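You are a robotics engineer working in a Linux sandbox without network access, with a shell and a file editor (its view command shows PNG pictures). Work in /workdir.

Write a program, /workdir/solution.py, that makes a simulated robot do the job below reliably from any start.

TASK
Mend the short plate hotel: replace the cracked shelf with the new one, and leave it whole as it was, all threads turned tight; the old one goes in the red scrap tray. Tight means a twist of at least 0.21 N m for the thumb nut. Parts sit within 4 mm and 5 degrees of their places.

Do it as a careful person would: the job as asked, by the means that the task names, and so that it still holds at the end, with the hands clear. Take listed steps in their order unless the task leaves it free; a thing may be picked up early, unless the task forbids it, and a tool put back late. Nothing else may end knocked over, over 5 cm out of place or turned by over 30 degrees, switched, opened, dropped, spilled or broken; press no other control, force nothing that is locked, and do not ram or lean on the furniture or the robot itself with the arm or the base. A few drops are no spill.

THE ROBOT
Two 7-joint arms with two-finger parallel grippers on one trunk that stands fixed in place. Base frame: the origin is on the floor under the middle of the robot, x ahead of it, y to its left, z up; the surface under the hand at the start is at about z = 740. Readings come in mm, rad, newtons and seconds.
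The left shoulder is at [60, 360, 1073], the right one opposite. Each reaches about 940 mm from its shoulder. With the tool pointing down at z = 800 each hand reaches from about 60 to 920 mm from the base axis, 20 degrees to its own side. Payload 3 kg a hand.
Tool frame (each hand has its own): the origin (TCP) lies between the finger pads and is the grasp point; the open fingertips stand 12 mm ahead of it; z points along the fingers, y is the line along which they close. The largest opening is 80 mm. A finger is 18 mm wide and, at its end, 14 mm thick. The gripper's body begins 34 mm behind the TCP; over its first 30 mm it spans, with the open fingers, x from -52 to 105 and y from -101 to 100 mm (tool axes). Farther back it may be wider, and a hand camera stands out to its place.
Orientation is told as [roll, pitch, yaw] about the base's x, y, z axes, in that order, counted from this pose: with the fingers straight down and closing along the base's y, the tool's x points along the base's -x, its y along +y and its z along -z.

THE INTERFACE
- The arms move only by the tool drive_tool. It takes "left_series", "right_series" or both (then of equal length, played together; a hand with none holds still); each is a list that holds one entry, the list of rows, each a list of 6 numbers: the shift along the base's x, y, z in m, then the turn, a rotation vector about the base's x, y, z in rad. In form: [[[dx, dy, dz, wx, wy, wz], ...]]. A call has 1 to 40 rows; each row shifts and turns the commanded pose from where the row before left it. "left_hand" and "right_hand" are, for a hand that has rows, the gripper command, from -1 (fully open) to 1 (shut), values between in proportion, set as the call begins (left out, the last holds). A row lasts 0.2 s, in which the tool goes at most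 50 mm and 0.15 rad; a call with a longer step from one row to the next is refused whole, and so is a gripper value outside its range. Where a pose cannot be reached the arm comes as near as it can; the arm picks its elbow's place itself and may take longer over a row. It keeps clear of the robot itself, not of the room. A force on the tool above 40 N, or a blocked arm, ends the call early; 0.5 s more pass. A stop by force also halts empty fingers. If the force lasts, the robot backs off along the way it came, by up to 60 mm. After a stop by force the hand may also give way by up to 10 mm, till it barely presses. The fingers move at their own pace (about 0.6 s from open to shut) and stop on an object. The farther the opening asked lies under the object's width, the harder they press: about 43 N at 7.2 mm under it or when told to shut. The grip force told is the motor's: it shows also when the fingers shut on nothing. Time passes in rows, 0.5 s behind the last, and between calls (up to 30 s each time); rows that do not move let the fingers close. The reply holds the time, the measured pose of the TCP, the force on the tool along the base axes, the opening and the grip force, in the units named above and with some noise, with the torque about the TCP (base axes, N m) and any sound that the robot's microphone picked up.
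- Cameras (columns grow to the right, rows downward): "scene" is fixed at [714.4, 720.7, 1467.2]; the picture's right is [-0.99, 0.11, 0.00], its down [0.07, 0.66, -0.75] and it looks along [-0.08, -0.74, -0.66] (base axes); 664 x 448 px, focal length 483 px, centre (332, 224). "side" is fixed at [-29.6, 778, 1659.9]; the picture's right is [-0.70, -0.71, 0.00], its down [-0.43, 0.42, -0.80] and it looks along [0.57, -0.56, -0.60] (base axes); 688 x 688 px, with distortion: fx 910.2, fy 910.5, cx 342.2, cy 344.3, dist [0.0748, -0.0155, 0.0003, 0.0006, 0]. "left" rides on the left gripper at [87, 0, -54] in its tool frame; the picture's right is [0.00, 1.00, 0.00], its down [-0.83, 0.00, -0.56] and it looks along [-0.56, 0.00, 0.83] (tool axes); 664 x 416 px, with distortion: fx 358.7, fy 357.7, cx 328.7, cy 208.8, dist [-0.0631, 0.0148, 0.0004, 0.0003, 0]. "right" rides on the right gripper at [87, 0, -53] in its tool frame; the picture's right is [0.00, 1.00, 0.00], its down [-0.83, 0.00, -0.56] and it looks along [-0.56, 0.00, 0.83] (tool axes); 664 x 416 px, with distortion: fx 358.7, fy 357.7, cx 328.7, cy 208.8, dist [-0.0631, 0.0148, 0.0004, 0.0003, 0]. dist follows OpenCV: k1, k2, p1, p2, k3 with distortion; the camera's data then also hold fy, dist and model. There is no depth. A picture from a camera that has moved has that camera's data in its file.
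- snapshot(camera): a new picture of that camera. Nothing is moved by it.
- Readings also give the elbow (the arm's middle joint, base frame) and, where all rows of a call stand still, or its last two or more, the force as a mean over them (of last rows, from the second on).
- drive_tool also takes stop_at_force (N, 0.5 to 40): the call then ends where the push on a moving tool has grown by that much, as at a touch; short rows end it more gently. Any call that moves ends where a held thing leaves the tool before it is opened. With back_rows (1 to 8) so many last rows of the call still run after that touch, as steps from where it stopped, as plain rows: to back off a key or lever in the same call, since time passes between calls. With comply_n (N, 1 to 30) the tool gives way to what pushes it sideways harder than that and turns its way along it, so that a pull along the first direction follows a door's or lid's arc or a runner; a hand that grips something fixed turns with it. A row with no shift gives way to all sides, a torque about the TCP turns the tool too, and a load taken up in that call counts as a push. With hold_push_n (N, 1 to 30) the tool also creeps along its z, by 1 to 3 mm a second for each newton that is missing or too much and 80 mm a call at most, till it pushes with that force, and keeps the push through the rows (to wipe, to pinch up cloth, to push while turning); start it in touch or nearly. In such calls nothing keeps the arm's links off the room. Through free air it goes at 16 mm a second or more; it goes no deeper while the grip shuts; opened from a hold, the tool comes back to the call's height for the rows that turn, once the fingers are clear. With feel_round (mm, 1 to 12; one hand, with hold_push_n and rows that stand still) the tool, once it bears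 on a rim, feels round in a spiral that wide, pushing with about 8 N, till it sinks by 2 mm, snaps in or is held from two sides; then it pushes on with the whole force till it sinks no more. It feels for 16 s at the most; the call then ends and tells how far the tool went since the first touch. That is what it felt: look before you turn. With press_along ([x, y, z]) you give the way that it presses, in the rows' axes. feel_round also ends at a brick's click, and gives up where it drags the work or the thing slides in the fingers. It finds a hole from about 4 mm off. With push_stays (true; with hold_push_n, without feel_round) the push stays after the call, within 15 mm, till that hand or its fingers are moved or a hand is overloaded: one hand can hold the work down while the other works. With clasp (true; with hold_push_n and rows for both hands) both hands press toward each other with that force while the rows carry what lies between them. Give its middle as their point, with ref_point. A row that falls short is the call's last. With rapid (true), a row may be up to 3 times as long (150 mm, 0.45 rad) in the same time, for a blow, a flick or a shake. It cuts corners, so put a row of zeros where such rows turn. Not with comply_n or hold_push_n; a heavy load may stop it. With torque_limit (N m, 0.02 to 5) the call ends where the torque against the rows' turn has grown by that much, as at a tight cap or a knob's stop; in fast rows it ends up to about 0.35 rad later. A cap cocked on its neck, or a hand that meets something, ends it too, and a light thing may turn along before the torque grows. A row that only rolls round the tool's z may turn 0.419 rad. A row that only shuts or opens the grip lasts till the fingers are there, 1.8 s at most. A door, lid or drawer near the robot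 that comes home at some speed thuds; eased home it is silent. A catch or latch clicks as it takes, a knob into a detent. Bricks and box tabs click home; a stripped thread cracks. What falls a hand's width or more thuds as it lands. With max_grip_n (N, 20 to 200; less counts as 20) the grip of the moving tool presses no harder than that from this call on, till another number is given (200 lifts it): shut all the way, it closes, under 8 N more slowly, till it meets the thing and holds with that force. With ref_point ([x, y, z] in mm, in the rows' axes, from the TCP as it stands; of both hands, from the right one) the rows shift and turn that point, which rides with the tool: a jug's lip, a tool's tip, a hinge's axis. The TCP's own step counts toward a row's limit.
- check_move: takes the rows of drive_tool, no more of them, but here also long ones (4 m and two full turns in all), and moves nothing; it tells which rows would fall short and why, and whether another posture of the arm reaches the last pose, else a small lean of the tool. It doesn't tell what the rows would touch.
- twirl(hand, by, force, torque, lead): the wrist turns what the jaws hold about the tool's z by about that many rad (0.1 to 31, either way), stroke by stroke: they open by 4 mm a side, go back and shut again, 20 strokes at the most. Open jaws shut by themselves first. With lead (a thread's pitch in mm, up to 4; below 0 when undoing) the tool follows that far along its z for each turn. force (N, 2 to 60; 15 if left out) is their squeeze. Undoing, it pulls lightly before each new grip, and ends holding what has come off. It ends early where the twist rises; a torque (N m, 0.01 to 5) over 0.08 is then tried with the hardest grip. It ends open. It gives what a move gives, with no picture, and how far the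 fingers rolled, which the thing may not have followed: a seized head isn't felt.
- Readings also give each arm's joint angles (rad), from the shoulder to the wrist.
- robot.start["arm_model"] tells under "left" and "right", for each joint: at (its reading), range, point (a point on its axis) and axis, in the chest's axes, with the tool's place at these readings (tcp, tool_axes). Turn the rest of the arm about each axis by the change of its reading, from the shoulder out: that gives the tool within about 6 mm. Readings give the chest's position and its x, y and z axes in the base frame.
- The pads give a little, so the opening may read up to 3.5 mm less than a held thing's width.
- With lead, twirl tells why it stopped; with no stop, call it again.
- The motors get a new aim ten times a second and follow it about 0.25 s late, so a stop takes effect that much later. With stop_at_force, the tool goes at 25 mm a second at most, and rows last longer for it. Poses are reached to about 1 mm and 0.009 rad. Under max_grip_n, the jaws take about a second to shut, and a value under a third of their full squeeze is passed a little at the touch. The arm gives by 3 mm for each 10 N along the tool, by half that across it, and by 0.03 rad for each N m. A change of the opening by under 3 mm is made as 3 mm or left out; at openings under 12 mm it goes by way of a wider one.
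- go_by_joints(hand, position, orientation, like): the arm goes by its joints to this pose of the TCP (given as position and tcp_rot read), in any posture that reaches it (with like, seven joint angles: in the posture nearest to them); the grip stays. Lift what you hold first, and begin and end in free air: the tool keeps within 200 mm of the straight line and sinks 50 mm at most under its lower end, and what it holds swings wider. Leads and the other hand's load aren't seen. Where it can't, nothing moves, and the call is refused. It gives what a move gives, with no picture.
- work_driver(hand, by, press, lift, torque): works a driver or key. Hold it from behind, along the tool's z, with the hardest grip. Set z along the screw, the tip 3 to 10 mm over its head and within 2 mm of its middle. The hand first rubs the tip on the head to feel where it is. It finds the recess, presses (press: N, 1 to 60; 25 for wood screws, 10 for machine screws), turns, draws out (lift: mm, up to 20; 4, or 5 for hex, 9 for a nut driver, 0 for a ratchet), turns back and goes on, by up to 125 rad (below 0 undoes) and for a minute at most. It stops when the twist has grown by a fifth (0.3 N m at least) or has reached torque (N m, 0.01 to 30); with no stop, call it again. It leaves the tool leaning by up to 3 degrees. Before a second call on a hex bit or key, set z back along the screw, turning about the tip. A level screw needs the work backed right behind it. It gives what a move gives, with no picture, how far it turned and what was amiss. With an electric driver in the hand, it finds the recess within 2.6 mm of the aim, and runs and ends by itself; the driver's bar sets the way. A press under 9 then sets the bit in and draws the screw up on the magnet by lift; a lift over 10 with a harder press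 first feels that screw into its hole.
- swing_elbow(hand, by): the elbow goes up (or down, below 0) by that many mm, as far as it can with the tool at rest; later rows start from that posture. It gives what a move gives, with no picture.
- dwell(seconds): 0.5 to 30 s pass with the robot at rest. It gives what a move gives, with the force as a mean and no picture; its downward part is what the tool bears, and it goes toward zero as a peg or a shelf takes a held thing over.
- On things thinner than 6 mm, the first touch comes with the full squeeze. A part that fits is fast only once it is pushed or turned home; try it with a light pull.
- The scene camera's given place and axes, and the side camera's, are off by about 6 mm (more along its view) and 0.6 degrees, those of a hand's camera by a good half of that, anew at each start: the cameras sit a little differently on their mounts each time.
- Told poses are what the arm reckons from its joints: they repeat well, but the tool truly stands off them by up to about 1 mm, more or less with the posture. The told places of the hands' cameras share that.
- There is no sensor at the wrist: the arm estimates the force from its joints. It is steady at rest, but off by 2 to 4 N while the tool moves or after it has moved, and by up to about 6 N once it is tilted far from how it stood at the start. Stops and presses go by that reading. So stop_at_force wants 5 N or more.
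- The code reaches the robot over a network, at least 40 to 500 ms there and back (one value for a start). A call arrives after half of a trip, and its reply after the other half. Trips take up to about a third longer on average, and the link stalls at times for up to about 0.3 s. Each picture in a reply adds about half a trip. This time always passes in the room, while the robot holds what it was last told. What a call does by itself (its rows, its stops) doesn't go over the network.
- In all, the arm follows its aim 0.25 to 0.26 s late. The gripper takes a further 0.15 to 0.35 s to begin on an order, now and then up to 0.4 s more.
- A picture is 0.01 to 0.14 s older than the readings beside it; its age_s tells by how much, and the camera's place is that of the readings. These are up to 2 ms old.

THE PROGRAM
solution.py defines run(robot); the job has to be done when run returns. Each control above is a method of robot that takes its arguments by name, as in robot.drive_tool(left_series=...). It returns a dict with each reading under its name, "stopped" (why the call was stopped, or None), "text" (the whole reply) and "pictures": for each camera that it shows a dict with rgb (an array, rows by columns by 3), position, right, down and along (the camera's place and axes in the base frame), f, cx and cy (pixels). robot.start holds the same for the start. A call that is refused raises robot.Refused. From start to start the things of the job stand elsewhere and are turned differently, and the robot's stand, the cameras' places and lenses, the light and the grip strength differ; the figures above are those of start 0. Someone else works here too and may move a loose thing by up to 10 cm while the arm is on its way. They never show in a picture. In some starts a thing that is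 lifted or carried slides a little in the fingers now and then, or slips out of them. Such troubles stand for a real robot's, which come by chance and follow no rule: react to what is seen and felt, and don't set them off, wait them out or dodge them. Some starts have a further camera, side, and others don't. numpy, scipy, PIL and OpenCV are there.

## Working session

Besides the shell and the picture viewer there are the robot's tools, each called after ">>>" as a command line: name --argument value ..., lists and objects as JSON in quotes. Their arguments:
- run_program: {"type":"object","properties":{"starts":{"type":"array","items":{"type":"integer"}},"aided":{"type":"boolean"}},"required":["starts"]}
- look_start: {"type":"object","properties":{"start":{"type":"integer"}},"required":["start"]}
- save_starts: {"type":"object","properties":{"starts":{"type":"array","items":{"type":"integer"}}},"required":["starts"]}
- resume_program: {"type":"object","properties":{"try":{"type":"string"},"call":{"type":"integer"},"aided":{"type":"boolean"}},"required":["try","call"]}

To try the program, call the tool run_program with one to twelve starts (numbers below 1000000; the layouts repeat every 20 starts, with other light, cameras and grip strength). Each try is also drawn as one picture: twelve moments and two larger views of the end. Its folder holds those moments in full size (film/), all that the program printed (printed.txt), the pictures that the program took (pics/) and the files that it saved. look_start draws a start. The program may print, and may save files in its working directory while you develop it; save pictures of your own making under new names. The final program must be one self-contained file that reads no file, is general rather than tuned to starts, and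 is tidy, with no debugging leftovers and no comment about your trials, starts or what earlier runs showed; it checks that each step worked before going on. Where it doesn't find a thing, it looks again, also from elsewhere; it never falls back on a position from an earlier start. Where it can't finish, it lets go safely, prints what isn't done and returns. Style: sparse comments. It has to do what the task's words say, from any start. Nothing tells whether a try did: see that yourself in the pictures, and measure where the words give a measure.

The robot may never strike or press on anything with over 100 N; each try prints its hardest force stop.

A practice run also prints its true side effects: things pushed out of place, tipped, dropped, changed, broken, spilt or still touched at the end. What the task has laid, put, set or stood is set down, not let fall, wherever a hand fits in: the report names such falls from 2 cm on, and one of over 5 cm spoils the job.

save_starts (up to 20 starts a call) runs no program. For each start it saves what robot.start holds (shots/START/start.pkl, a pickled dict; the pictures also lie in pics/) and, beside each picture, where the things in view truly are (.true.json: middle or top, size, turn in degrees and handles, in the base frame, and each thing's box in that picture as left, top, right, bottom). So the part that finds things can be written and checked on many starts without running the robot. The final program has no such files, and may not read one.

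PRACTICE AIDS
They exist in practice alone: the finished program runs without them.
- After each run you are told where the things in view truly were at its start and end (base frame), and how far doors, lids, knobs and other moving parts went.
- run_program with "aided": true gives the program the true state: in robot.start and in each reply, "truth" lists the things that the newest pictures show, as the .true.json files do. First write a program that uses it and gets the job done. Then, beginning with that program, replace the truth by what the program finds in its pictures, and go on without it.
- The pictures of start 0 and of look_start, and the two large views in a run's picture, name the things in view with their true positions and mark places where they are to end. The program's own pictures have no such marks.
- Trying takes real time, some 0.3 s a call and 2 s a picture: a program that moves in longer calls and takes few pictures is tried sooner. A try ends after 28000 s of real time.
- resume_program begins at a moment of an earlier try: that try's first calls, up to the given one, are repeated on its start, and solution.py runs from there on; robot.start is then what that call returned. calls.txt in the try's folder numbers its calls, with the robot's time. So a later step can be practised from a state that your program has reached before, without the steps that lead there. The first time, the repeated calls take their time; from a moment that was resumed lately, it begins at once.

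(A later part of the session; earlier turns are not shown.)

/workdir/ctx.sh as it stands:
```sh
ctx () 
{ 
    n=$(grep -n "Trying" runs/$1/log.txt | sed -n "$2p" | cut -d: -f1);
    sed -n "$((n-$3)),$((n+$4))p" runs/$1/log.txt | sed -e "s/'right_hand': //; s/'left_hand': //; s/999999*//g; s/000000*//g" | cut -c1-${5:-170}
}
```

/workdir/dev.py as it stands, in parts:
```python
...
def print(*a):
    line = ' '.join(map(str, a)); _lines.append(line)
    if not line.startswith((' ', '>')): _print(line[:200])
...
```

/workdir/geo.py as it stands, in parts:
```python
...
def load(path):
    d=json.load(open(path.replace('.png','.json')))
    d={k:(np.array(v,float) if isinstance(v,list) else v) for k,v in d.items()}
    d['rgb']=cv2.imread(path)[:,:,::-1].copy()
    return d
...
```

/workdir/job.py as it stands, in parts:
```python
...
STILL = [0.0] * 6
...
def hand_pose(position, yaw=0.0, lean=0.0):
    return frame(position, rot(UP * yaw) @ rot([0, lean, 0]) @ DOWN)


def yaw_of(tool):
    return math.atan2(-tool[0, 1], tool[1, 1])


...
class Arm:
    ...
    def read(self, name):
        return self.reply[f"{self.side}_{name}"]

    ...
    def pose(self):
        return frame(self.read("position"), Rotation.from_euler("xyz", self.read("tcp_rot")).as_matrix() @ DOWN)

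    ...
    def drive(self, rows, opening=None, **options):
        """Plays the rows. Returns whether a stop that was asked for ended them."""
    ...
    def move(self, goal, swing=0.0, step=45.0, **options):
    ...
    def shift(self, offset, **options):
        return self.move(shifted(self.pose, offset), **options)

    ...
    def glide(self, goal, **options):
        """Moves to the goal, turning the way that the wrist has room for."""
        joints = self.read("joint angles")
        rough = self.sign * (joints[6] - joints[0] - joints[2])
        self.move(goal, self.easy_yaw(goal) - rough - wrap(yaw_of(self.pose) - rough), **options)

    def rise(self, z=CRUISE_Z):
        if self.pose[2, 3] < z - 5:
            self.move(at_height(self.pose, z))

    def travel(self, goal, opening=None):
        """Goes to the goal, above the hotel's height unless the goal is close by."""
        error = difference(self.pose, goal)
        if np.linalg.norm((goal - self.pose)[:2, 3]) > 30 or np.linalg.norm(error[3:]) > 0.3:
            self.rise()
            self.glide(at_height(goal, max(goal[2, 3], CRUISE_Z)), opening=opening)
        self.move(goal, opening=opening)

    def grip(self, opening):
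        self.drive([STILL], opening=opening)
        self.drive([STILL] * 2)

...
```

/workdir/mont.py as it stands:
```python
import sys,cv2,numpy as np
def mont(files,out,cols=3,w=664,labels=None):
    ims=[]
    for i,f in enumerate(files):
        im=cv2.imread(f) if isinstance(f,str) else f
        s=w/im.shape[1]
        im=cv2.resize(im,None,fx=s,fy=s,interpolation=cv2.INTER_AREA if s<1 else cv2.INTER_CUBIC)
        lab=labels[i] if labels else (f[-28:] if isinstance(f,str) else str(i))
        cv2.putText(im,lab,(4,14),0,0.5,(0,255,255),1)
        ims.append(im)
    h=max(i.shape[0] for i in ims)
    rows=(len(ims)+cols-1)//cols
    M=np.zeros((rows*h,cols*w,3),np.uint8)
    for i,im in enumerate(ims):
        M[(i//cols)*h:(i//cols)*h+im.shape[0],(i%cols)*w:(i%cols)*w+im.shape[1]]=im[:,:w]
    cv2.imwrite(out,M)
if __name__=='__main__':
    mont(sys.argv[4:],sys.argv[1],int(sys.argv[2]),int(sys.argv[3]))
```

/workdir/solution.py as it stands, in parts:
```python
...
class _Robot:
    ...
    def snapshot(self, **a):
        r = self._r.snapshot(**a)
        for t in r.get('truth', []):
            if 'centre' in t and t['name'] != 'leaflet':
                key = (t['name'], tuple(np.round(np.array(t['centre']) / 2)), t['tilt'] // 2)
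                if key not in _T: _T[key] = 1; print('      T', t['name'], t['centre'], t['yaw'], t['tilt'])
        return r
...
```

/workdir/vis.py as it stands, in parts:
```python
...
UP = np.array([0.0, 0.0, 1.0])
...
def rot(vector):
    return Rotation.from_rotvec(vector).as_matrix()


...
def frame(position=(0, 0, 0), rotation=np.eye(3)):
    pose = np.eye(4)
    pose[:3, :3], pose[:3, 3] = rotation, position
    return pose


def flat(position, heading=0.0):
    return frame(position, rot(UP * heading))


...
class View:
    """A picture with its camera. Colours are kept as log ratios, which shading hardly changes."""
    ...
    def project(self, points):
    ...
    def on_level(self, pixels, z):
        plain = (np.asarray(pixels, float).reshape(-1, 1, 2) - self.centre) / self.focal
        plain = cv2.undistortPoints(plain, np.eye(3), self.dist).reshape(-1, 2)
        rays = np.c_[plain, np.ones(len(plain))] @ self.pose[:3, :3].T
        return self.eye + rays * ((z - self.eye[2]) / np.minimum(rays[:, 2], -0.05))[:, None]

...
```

```bash
cd /workdir; . ./ctx.sh; echo == 33; ctx 017_start33 2 5 3 150; echo ...; ctx 017_start33 4 8 2 150; echo == 34; ctx 017_start34 1 14 8 150; echo == 27;  ctx 017_start27 1 7 8 150; echo == 29;  ctx 017_start29 1 7 9 150
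```

```text
== 33
  = measure_load slid [ 1.   0.1  2.   0.2 -0.1  0.1]
> carry left 
  = route ['[711.7 225.3 802. ] h23.5 t0.0', '[711.7 225.3 802. ] h23.5 t0.0', '[489.7 225.3 802. ] h23.5 t0.0', '[489.7 225.3 802. ] h90.4 t0.0', '[ 
    l 379 drive [711.2 224.6 785. ] y-1.16 F[-0.8, -0.9, -4.3] M-0.12 w35.7 q7 -0.98 e299 {'stop_at_force': 20} 
    l 380 drive [711.  225.6 831.9] y-1.16 F[-1.7, -0.7, -2.7] M0.15 w25.8 q7 -0.98 e304  ['stopped in row 3 (left hand): the held thing left the tool
Trying to fit the new shelf: the new shelf slipped out of the fingers.
> let_go
    l 382 drive [710.8 225.3 831.8] y-1.16 F[-2.0, -0.5, -2.5] M0.15 w51.7 q7 -0.98 e304 {-0.34} 
    l 383 drive [710.8 225.3 831.8] y-1.16 F[-1.8, -0.4, -2.4] M0.15 w51.7 q7 -0.98 e304  
...
    r 540 drive [ 673.8 -104.9  895.5] y-0.00 F[0.5, -1.0, 0.3] M0.00 w57.8 q7 0.54 e-309  
    r 542 drive [ 674.  -104.9  939.7] y-0.00 F[-1.8, -1.2, -0.8] M-0.17 w57.8 q7 0.52 e-312  
  = match top shelf [ 673.6 -104.9  866. ] h90.4 t1.2 share 0.72 moved [ 0.1 -0.3  1. ]
> fit_nut
> take right thumb nut 
    r 543 drive [ 673.8 -105.2  974.6] y-0.00 F[-0.7, -2.9, -1.1] M-0.11 w57.8 q7 0.50 e-313  
    r 544 drive [ 664.9 -168.   974.4] y0.00 F[-0.2, -0.9, -2.0] M0.03 w57.8 q7 0.40 e-333 {-0.446} 
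    r 546 drive [ 666.1 -168.7  891.6] y0.01 F[-1.6, -4.3, 2.3] M-0.12 w57.5 q7 0.42 e-330 {-0.446} ['stops so far: 1, the hardest at 40 N', 'stopped 
Trying to put the thumb nut on its stud: the right arm was stopped: stopped in row 4 (right hand): the force on the tool passed its limit at 40 N (the
> let_go
    r 547 drive [ 666.2 -167.9  973.8] y0.01 F[-0.4, -0.9, -0.2] M-0.06 w54.7 q7 0.39 e-332  ['stops so far: 1, the hardest at 40 N']
== 34
      T cracked shelf [495.0, -24.0, 757.0] -90.0 0
  = match cracked shelf [ 494.4 -107.6  739.8] h90.1 t0.2 share 0.91 moved [ 0.4 -0.4 -0.2]
    r 310 drive [ 493.3 -139.3  974. ] y-1.57 F[2.1, 1.3, 0.5] M0.03 w69.8 q7 1.00 e-336  
    r 314 drive [ 606.3 -304.5 1069.9] y0.01 F[2.5, 1.8, 0.1] M0.11 w79.8 q7 0.10 e-352 {-1.0} 
    r 315 drive [ 605.2 -304.3 1069.7] y-0.00 F[2.0, 1.2, -0.4] M0.03 w79.8 q7 0.11 e-352 {-1.0} 
  = find_tray [ 694.5 -309.5  744. ] h90.2 t0.0
> relocate cracked shelf 
  = best_grip right 0
> take right cracked shelf 
    r 318 drive [ 493.6 -107.2  974.2] y0.00 F[0.6, 0.3, 2.0] M-0.05 w57.8 q7 0.52 e-319 {-0.446} 
    r 319 drive [ 494.5 -107.8  814.5] y0.01 F[0.1, -0.7, 1.2] M0.21 w57.8 q7 0.71 e-300 {-0.446} 
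      T cracked shelf [561.0, 21.0, 757.0] -90.0 0
  = match cracked shelf [ 501.6 -111.1  739. ] h86.9 t0.2 share 0.09 moved [-3.5 -7.1 -1. ]
  = match cracked shelf [487.6 -85.4 734.2] h90.4 t0.4 share 0.15 moved [22.3  6.8 -5.8]
Trying to put the cracked shelf in the scrap tray: the cracked shelf is not where it was.
> let_go
    r 322 drive [ 494.8 -107.2  975.2] y0.01 F[1.1, 0.6, 0.1] M-0.07 w57.8 q7 0.52 e-319  
> find cracked shelf
    r 323 drive [ 403.8  -24.1 1069.9] y-0.00 F[2.6, -0.5, -0.1] M-0.03 w79.8 q7 0.68 e-321 {-1.0} 
    r 324 drive [ 404.9  -23.4 1070. ] y0.01 F[1.6, -0.5, -0.3] M0.04 w79.8 q7 0.68 e-321 {-1.0} 
      T cracked shelf [564.0, 23.0, 757.0] -90.0 0
  = candidates ['[563.4 -61.4 740. ] h90.5 t0.0']
> scrap
== 27
    r 473 drive [ 394.1 -156.   762.4] y-1.57 F[-1.6, 1.4, 1.1] M-0.16 w35.9 q7 0.49 e-81  
      T new shelf [394.0, -72.0, 758.0] -90.0 0
  = match new shelf [ 394.6 -155.5  740.8] h90.1 t0.3 share 0.81 moved [ 0.1 -0.3  0.8]
  = measure_load slid [ 0.5 -0.6  0.4  0.   0.3  0.2]
> carry right 
    r 476 drive [ 394.4 -155.5  777.2] y-1.57 F[-1.4, -0.2, -1.2] M-0.25 w35.9 q7 0.51 e-86 {'stop_at_force': 20} 
    r 477 drive [ 394.2 -156.   873.1] y-1.57 F[1.1, 2.9, -0.7] M0.05 w0.0 q7 0.68 e-118  ['stopped in row 4 (right hand): the held thing left the too
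Trying to fit the new shelf: the new shelf slipped out of the fingers.
> let_go
    r 479 drive [ 394.2 -156.1  872.9] y-1.57 F[1.4, 2.8, -1.3] M0.00 w51.5 q7 0.68 e-118 {-0.34} 
    r 480 drive [ 394.2 -156.1  872.9] y-1.57 F[1.1, 3.0, -1.2] M0.00 w51.5 q7 0.68 e-118  
    r 482 drive [ 393.8 -156.1  974.8] y-1.57 F[-0.8, 1.3, 0.3] M-0.16 w51.5 q7 0.89 e-134  
> find new shelf
    r 487 drive [ 305.7  -70.9 1069.9] y-0.00 F[-0.5, -2.5, 0.2] M-0.03 w79.4 q7 0.05 e-160 {-1.0} 
    r 488 drive [ 304.8  -71.1 1069.9] y0.00 F[-0.2, -2.3, -0.2] M0.03 w79.4 q7 0.04 e-160 {-1.0} 
      T new shelf [394.0, -79.0, 757.0] -91.0 0
== 29
  = match cracked shelf [ 394.2 -107.7  740.6] h89.4 t0.4 share 0.79 moved [-0.4  0.   0.6]
  = measure_load slid [-0.  -0.4  0.4 -0.3  0.5 -0.1]
> carry right 
  = route ['[ 394.2 -107.7  802. ] h89.4 t0.0', '[ 394.2 -388.1  802. ] h89.9 t0.0', '[ 595.9 -388.1  802. ] h89.9 t0.0']
    r 346 drive [ 393.5 -107.5  785. ] y-0.01 F[-1.5, 1.3, -2.2] M-0.15 w35.6 q7 -0.27 e-79 {'stop_at_force': 20} 
    r 347 drive [ 393.7 -108.   831.7] y-0.01 F[-1.7, 0.3, -1.1] M-0.12 w35.6 q7 -0.21 e-100  
    r 348 drive [ 394.2 -186.9  832.8] y-0.01 F[-0.4, 2.4, 0.2] M-0.04 w0.0 q7 -0.40 e-102  ['stopped in row 3 (right hand): the held thing left the t
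Trying to put the cracked shelf in the scrap tray: the cracked shelf slipped out of the fingers.
> let_go
    r 350 drive [ 394.3 -186.9  832.8] y-0.01 F[-0.7, 2.1, 0.2] M-0.03 w51.9 q7 -0.40 e-102 {-0.34} 
    r 351 drive [ 394.3 -186.9  832.8] y-0.01 F[-0.6, 2.2, 0.1] M-0.05 w51.9 q7 -0.40 e-102  
    r 353 drive [ 394.  -186.9  974.2] y-0.01 F[-0.2, 0.8, 0.0] M0.02 w51.9 q7 -0.25 e-138  
> find cracked shelf
    r 355 drive [ 305.1 -102.2 1070.6] y-0.00 F[-0.4, 0.7, -0.3] M0.03 w80.1 q7 0.04 e-186 {-1.0} 
    r 356 drive [ 305.2 -103.  1069.7] y-0.00 F[-1.0, 2.6, 1.0] M0.01 w80.1 q7 0.04 e-186 {-1.0} 
      T cracked shelf [397.0, -52.0, 757.0] -89.0 0
  = candidates ['[ 399.6 -138.3  740. ] h91.3 t0.0']
```

```bash
cd /workdir; ls runs/017_start33/pics | grep png | tr '\n' ' ' | cut -c1-600; echo; for s in 22 23 25 31 33 39; do grep -E "T (new|cracked) shelf" runs/017_start$s/log.txt | grep " 757.0" | awk '{printf "%s %s%s %s | ", $2,$4,$5,$7}'; echo; done; cat dims.py | head -20; cat base.py | head -60
```

```text
000_left.png 000_right.png 000_scene.png 000_side.png 001_right.png 007_right.png 009_right.png 012_right.png 015_right.png 020_right.png 023_right.png 050_right.png 053_right.png 057_right.png 062_right.png 066_right.png 068_right.png 074_right.png 079_right.png 082_right.png 088_right.png 091_right.png 093_right.png 100_right.png 104_right.png 107_right.png 114_right.png 119_right.png 121_right.png 128_right.png 134_left.png 140_right.png 145_left.png 150_left.png 159_left.png 164_right.png 170_left.png 174_left.png 179_right.png 185_left.png 191_left.png 198_left.png 200_left.png 206_left.p

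new [613.0,221.0, 82.0 | cracked [444.0,-25.0, -90.0 | cracked [419.0,-78.0, -90.0 | new [438.0,-25.0, -90.0 | 
new [530.0,154.0, 100.0 | cracked [395.0,-125.0, -90.0 | new [436.0,180.0, 102.0 | new [396.0,-127.0, -89.0 | 
new [597.0,252.0, 72.0 | cracked [395.0,-23.0, -90.0 | cracked [450.0,-25.0, -90.0 | new [395.0,-27.0, -90.0 | 
new [443.0,220.0, -155.0 | cracked [395.0,-23.0, -90.0 | new [492.0,189.0, -161.0 | new [394.0,-25.0, -90.0 | 
new [788.0,258.0, -156.0 | cracked [495.0,-24.0, -90.0 | new [788.0,257.0, -157.0 | new [841.0,241.0, -157.0 | new [495.0,-25.0, -89.0 | 
new [640.0,168.0, -177.0 | cracked [445.0,-75.0, -90.0 | new [450.0,-76.0, -89.0 | new [406.0,-117.0, -89.0 | new [442.0,-92.0, -90.0 | 
from vis import *
import vis
from geo import load
from mont import mont
from scipy.optimize import least_squares
h=math.pi/2
V=[('runs/005_start0/pics/085_right.png',flat(505,-105,740,h)),('runs/004_start0/pics/039_right.png',flat(675,-105,864.5,h)),('runs/004_start0/pics/052_right.png',flat(675,-105,928,h)),
('runs/004_start0/pics/037_right.png',flat(675,-105,864.5,h)),('runs/005_start0/pics/108_right.png',flat(506,-105,740,h))]
b=flat(735+84*math.cos(math.radians(100)),245+84*math.sin(math.radians(100)),740,math.radians(-80))
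V+=[(f'runs/002_start0/pics/{n}_left.png',b) for n in('023','026','028','030','033')]
views=[View(load(f)) for f,_ in V]; poses=[p for _,p in V]
D=dict(vis.D); P,O,B,cs=shelf_model(D)
def vis_mask(v,p,P,B):
    return ~hidden(apply(np.linalg.inv(p),v.pose[:3,3]),P,B)&v.inside(v.project(apply(p,P)))
for k,(v,p) in enumerate(zip(views,poses)):
    m=vis_mask(v,p,P,B); px,n=outline(v,p,P[m],O[m]); F=cv2.GaussianBlur(v.light+0.5*v.warm,(0,0),1.2)
    best=None
    for dx in np.arange(-7,7.1,1):
      for dy in np.arange(-7,7.1,1):
        for dz in (-4,-2,0,2,4):
import math, time
import numpy as np, cv2
from scipy.spatial.transform import Rotation as Rot
R0=np.diag([-1.,1.,-1.])
def rpy(r,p,y): return Rot.from_euler('xyz',[r,p,y]).as_matrix()@R0
class Arm:
    def __init__(s,robot,side):
        s.r=robot; s.side=side; s.last=robot.start
        s.sync()
    def sync(s):
        s.p=np.array(s.last[s.side+'_position'],float); s.R=rpy(*s.last[s.side+'_tcp_rot'])
    def go(s,p=None,R=None,step=40,turn=0.14,grip=None,hold=0,**k):
        p=s.p if p is None else np.array(p,float); R=s.R if R is None else R
        w=Rot.from_matrix(R@s.R.T).as_rotvec(); d=p-s.p
        n=max(1,int(math.ceil(max(np.linalg.norm(d)/step,np.linalg.norm(w)/turn))))
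        rows=[list(d/n/1000)+list(w/n)]*n+[[0]*6]*hold
        while rows:
            a={s.side+'_series':[rows[:40]]}; rows=rows[40:]
            if grip is not None: a[s.side+'_hand']=grip
            s.last=s.r.drive_tool(**a,**k)
            if s.last['stopped']: break
        s.p=p; s.R=R
        L=s.last
        print(s.side,'t',L['time_s'],'want',p.round(1),'at',L[s.side+'_position'],L[s.side+'_tcp_rot'],'F',L[s.side+'_wrist_force'],'M',L[s.side+'_moment'],'w',L[s.side+'_grip_width'],L[s.side+'_finger_force'],'q',np.round(L[s.side+'_joint angles'],2).tolist(),'elb',L[s.side+'_elbow'][1],L['stopped'])
        if L['stopped']: s.sync()
        if L['stopped'] and 'stop_at_force' not in k and 'torque_limit' not in k: raise SystemError('stopped')
        return L
    def yaw(s):
        q=s.last[s.side+'_joint angles']; g=(q[0]+q[2]-q[6])*(1 if s.side=='right' else -1)
        y=math.atan2(-s.R[0,1],s.R[1,1])
        return y+2*math.pi*round((g-y)/2/math.pi)
    def spin(s,y):
        y0=s.yaw(); n=int(abs(y-y0)/2.5)+1
        for i in range(n): s.go(None,rpy(0,0,y0+(y-y0)*(i+1)/n))
    def snap(s):
        return s.r.snapshot(camera=s.side)
def short(L,side):
    return ' '.join(str(x) for x in ['t',L['time_s'],'at',L[side+'_position'],L[side+'_tcp_rot'],'F',L[side+'_wrist_force'],'M',L[side+'_moment'],'w',L[side+'_grip_width'],L[side+'_finger_force'],'q',np.round(L[side+'_joint angles'],2).tolist(),'elb',L[side+'_elbow'][1],L['stopped']])
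def extra(L):
    return [l for l in L['text'].split('\n') if not l.startswith(('left_','right_','chest','time_s'))]
def tilted(heading,tilt):
    # heading: direction from block to fork
    return Rot.from_euler('z',heading+math.pi).as_matrix()@Rot.from_euler('y',tilt).as_matrix()@R0

def truth(L,names=('thumb nut','shelf','cracked shelf','new shelf')):
    print('   T',[(t['name'][:3],t['centre'],t['yaw'],t['tilt']) for t in L['truth'] if t['name'] in names and not (t['name']=='shelf' and t['centre'][2] in(776,777,778,811,812))])
```

```bash
cd /workdir; python3 - <<'E'
import cv2,numpy as np
from vis import *
from geo import load
v=View(load('runs/017_start33/pics/050_right.png'))
u,w=v.project(np.array([[661,-167,755.]]))[0].astype(int)
a=cv2.resize(v.rgb[w-70:w+70,u-90:u+90,::-1],None,fx=3,fy=3,interpolation=cv2.INTER_CUBIC)
import glob
f=sorted(glob.glob('runs/017_start32/pics/*_right.png'))
b=cv2.imread(f[-3]); b=cv2.resize(b[:280,180:480],None,fx=1.5,fy=1.5)
cv2.imwrite('v/a.png',np.hstack([a,b]))
E
```

```text
(no output)
```

View /workdir/v/a.png

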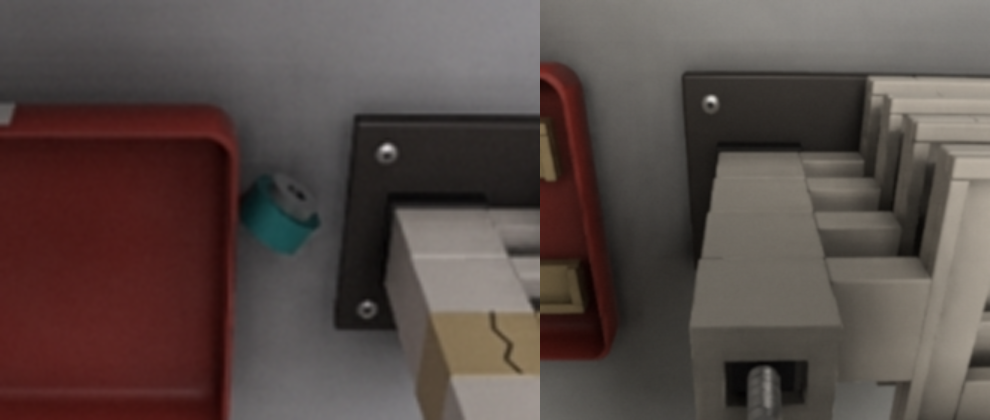

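```bash
cd /workdir; python3 - <<'E'
import cv2,numpy as np,glob
from vis import *
from geo import load
np.set_printoptions(precision=1,suppress=True)
v=View(load('runs/017_start33/pics/050_right.png'),frame((0,0,0)))
u,w=v.project(np.array([[661,-167,755.]]))[0].astype(int)
for z in (744,748,752):
    print(z,v.on_level([(u-90+356/3,w-70+117/3),(u-90+336/3,w-70+322/3),(u-90+387/3,w-70+152/3),(u-90+367/3,w-70+309/3)],z)[:,:2].ravel()-np.tile([675,-105],4))
f=sorted(glob.glob('runs/017_start32/pics/*_right.png'))
b=cv2.imread(f[-2]); b=cv2.resize(b[60:260,230:430],None,fx=2,fy=2)
c=cv2.imread('runs/017_start33/pics/023_right.png')[:400,130:630]
cv2.imwrite('v/a.png',np.hstack([b,c]))
E
grep -n "" runs/017_start32/calls.txt | tail -32 | cut -c1-110; grep -n "twirl" runs/017_start32/calls.txt | cut -c1-80
```

```text
744 [-49.6 -30.6  47.  -29.4 -34.9 -16.9  40.  -16.7]
748 [-51.5 -31.3  44.2 -30.1 -36.9 -17.8  37.2 -17.6]
752 [-53.3 -32.   41.3 -30.9 -38.9 -18.7  34.5 -18.4]
208:208 475.7 s snapshot
209:209 477.2 s drive_tool
210:210 479.2 s drive_tool
211:211 482.1 s drive_tool
212:212 482.3 s snapshot
213:213 483.4 s drive_tool
214:214 484.4 s drive_tool
215:215 487.6 s drive_tool
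216:216 491.2 s drive_tool
217:217 491.3 s snapshot
218:218 492.6 s drive_tool
219:219 493.6 s drive_tool
220:220 494.6 s drive_tool
221:221 495.6 s drive_tool
222:222 496.6 s drive_tool
223:223 497.6 s drive_tool
224:224 562.9 s twirl
225:225 627.1 s twirl
226:226 628.1 s drive_tool
227:227 629.3 s drive_tool
228:228 666.0 s twirl
229:229 667.2 s drive_tool
230:230 668.9 s drive_tool
231:231 669.9 s drive_tool
232:232 673.7 s drive_tool
233:233 674.9 s drive_tool
234:234 675.9 s drive_tool
235:235 689.1 s twirl
236:236 690.3 s drive_tool
237:237 691.5 s drive_tool
238:238 691.6 s snapshot
239:239 692.8 s drive_tool
23:23 104.0 s twirl
24:24 166.2 s twirl
25:25 212.2 s twirl
224:224 562.9 s twirl
225:225 627.1 s twirl
228:228 666.0 s twirl
235:235 689.1 s twirl
```

View /workdir/v/a.png

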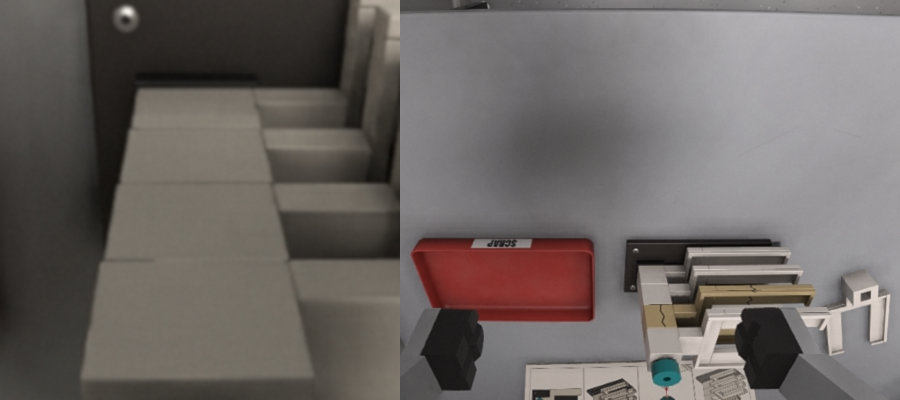

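```bash
cd /workdir; cat > exp2.py <<'E'

def run(robot):
    np.set_printoptions(precision=2, suppress=True)
    a = Arm(robot, "right")
    M = lambda: a.read("moment")[2]
    c = a.pose[:3,3].copy(); c[2]=915
    r = robot.check_move(right_series=[[[0,0,0.1,0,0,0],[-0.3,-0.2,0,0,0,0],[0,0,-0.25,0,0.8,0]]])
    print({k:v for k,v in r.items() if not k.startswith(('left','right','chest','pict','truth'))})
    r = robot.check_move(right_series=[[[0,0,0.1,0,0,0],[-0.1,0,0,0,0,1.0]]])
    print({k:v for k,v in r.items() if not k.startswith(('left','right','chest','pict','truth'))})
    a.glide(hand_pose(c, 1.0))
    for rep in range(5):
        m0=M(); a.grip(0); out=[m0,M()]
        for k in range(4):
            try: a.move(a.pose @ flat((0,0,0),0.15))
            except Trouble as t: print(t)
            a.drive([STILL]*2); out.append(M())
        a.grip(48); out.append(M())
        t=[t for t in robot.snapshot(camera='right')['truth'] if t['name']=='thumb nut']
        print(np.array(out), round(yaw_of(a.pose),2), t and t[0]['yaw'])
        if rep==2: a.glide(hand_pose(c, 1.0))
E
cat vis.py job.py exp2.py > solution.py
```

```text
(no output)
```

>>> resume_program --try "017_start32" --call 228 --aided true

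```text
start 32: the program ran to its end; ended at 741 s after 69 calls; force stops 0; side effects: none; picture: runs/018_start32/film.png
truly, at the start (base frame, mm): shelf middle [625.0, -71.0, 777.0], turned -90.0 degrees; shelf middle [625.0, -71.0, 812.0], turned -90.0 degrees; new shelf middle [646.0, 158.0, 757.0], turned -7.0 degrees; shelf middle [625.0, -71.0, 882.0], turned -90.0 degrees; thumb nut middle [625.0, -155.0, 910.0], turned -90.0 degrees; cracked shelf middle [625.0, -71.0, 847.0], turned -90.0 degrees; scrap top [645.0, -360.0, 744.0], turned -90.0 degrees; red scrap tray middle [645.0, -360.0, 755.0], turned -90.0 degrees; green well insert middle [665.0, 370.0, 753.0], turned -90.0 degrees; blue well insert middle [590.0, 370.0, 753.0], turned -90.0 degrees
truly, at the end (base frame, mm): shelf middle [625.0, -71.0, 777.0], turned -90.0 degrees; shelf middle [625.0, -71.0, 812.0], turned -90.0 degrees; new shelf middle [625.0, -71.0, 847.0], turned -90.0 degrees; shelf middle [625.0, -71.0, 882.0], turned -90.0 degrees; thumb nut middle [625.0, -155.0, 909.0], turned 48.0 degrees; cracked shelf middle [646.0, -353.0, 761.0], turned -90.0 degrees; scrap top [645.0, -360.0, 744.0], turned -90.0 degrees; red scrap tray middle [645.0, -360.0, 755.0], turned -90.0 degrees; blue well insert middle [590.0, 370.0, 753.0], turned -90.0 degrees; green well insert middle [590.0, 442.0, 753.0], turned -90.0 degrees; leaflet middle [956.0, -91.0, 873.0], turned -86.0 degrees; yellow well insert middle [590.0, 515.0, 753.0], turned -90.0 degrees; green well insert middle [665.0, 370.0, 753.0], turned -90.0 degrees; blue well insert middle [665.0, 442.0, 753.0], turned -90.0 degrees; yellow well insert middle [665.0, 515.0, 753.0], turned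 -90.0 degrees; deep lid middle [775.0, 445.0, 764.0], turned -88.0 degrees
{'stopped': None, 'text': 'every row is in reach', 'every row is in reach': ''}
{'stopped': None, 'text': 'every row is in reach', 'every row is in reach': ''}
[0.06 0.03 0.34 0.19 0.35 0.46 0.05] 0.4 129.0
[0.05 0.2  0.33 0.36 0.43 0.5  0.1 ] -0.2 97.0
[0.1  0.14 0.43 0.31 0.5  0.24 0.  ] -0.8 70.0
[ 0.05 -0.13  0.38  0.65  0.47  0.25  0.06] 0.4 50.0
[0.06 0.22 0.37 0.48 0.45 0.41 0.19] -0.21 48.0
```

```bash
cd /workdir; sed -n 196,208p runs/017_start32/calls.txt | tr '\n' ';'; cat > exp2.py <<'E'

def run(robot):
    np.set_printoptions(precision=1, suppress=True)
    a = Arm(robot, "right")
    rng = np.random.default_rng(1)
    def nut():
        t=[t for t in robot.snapshot(camera='right')['truth'] if t['name']=='thumb nut']
        return t[0] if t else None
    a.rise()
    for rep in range(12):
        a.travel(hand_pose((380,-300,1070)), opening=80)
        t=nut()
        if t is None: print('lost'); break
        print(rep, t['centre'], t['yaw'], t['tilt'])
        c=np.array(t['centre'])
        yaw=rng.uniform(-0.5,0.5)
        a.travel(hand_pose(c+rot(UP*yaw)@(-20,0,110),yaw),opening=70); nut()
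        a.move(hand_pose(c+(0,0,50),yaw)); nut()
        for k in range(3):
            a.move(hand_pose((c[0],c[1],max(c[2]+1,755)),yaw+0.7*k),stop_at_force=10)
            try: a.grip(0)
            except Trouble: a.grip(0)
            a.shift(UP*30)
            if a.width>10: break
            a.grip(70)
        a.move(hand_pose((440,-300,755+[170,170,60][rep%3]),0,rng.uniform(-0.25,0.25)))
        if rep<4: nut()
        a.drive([[rng.uniform(-.01,.01),-0.015,0,0,0,0]]*3,opening=45)
        a.drive([STILL]*10)
E
cat vis.py job.py exp2.py > solution.py
```

```text
196 461.3 s drive_tool;197 462.3 s drive_tool;198 463.9 s drive_tool;199 464.0 s snapshot;200 465.2 s drive_tool;201 467.4 s drive_tool;202 469.0 s drive_tool;203 469.1 s snapshot;204 470.3 s drive_tool;205 472.9 s drive_tool;206 474.6 s drive_tool;207 475.6 s drive_tool;208 475.7 s snapshot;
```

>>> resume_program --try "017_start32" --call 200 --aided true

```text
start 32: the program crashed; ended at 492 s after 21 calls; force stops 0; side effects: ht nut on the floor; picture: runs/019_start32/film.png
truly, at the start (base frame, mm): shelf middle [625.0, -71.0, 777.0], turned -90.0 degrees; shelf middle [625.0, -71.0, 812.0], turned -90.0 degrees; new shelf middle [646.0, 158.0, 757.0], turned -7.0 degrees; shelf middle [625.0, -71.0, 882.0], turned -90.0 degrees; thumb nut middle [625.0, -155.0, 910.0], turned -90.0 degrees; cracked shelf middle [625.0, -71.0, 847.0], turned -90.0 degrees; scrap top [645.0, -360.0, 744.0], turned -90.0 degrees; red scrap tray middle [645.0, -360.0, 755.0], turned -90.0 degrees; green well insert middle [665.0, 370.0, 753.0], turned -90.0 degrees; blue well insert middle [590.0, 370.0, 753.0], turned -90.0 degrees
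truly, at the end (base frame, mm): shelf middle [625.0, -71.0, 776.0], turned -90.0 degrees; shelf middle [625.0, -71.0, 811.0], turned -90.0 degrees; new shelf middle [625.0, -71.0, 846.0], turned -90.0 degrees; shelf middle [625.0, -71.0, 881.0], turned -90.0 degrees; thumb nut middle [54.0, -474.0, 9.0], turned 55.0 degrees; cracked shelf middle [646.0, -353.0, 761.0], turned -90.0 degrees; scrap top [645.0, -360.0, 744.0], turned -90.0 degrees; blue well insert middle [590.0, 370.0, 753.0], turned -90.0 degrees; green well insert middle [590.0, 442.0, 753.0], turned -90.0 degrees; yellow well insert middle [590.0, 515.0, 753.0], turned -90.0 degrees; green well insert middle [665.0, 370.0, 753.0], turned -90.0 degrees; blue well insert middle [665.0, 442.0, 753.0], turned -90.0 degrees; yellow well insert middle [665.0, 515.0, 753.0], turned -90.0 degrees; deep lid middle [775.0, 445.0, 764.0], turned -88.0 degrees
0 [506.0, -416.0, 749.0] 89.0 0
1 [54.0, -474.0, 9.0] 55.0 180
Traceback (most recent call last):
  File "solution.py", line 1112, in run
    a.travel(hand_pose(c+rot(UP*yaw)@(-20,0,110),yaw),opening=70); nut()
    ~~~~~~~~^^^^^^^^^^^^^^^^^^^^^^^^^^^^^^^^^^^^^^^^^^^^^^^^^^^^^
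  File "solution.py", line 565, in travel
    self.glide(at_height(goal, max(goal[2, 3], CRUISE_Z)), opening=opening)
    ~~~~~~~~~~^^^^^^^^^^^^^^^^^^^^^^^^^^^^^^^^^^^^^^^^^^^^^^^^^^^^^^^^^^^^^
  File "solution.py", line 554, in glide
    self.move(goal, self.easy_yaw(goal) - rough - wrap(yaw_of(self.pose) - rough), **options)
    ~~~~~~~~~^^^^^^^^^^^^^^^^^^^^^^^^^^^^^^^^^^^^^^^^^^^^^^^^^^^^^^^^^^^^^^^^^^^^^^^^^^^^^^^^
  File "solution.py", line 525, in move
    raise Trouble(f"the {self.side} arm fell short")
<run_path>.Trouble: the right arm fell short
```

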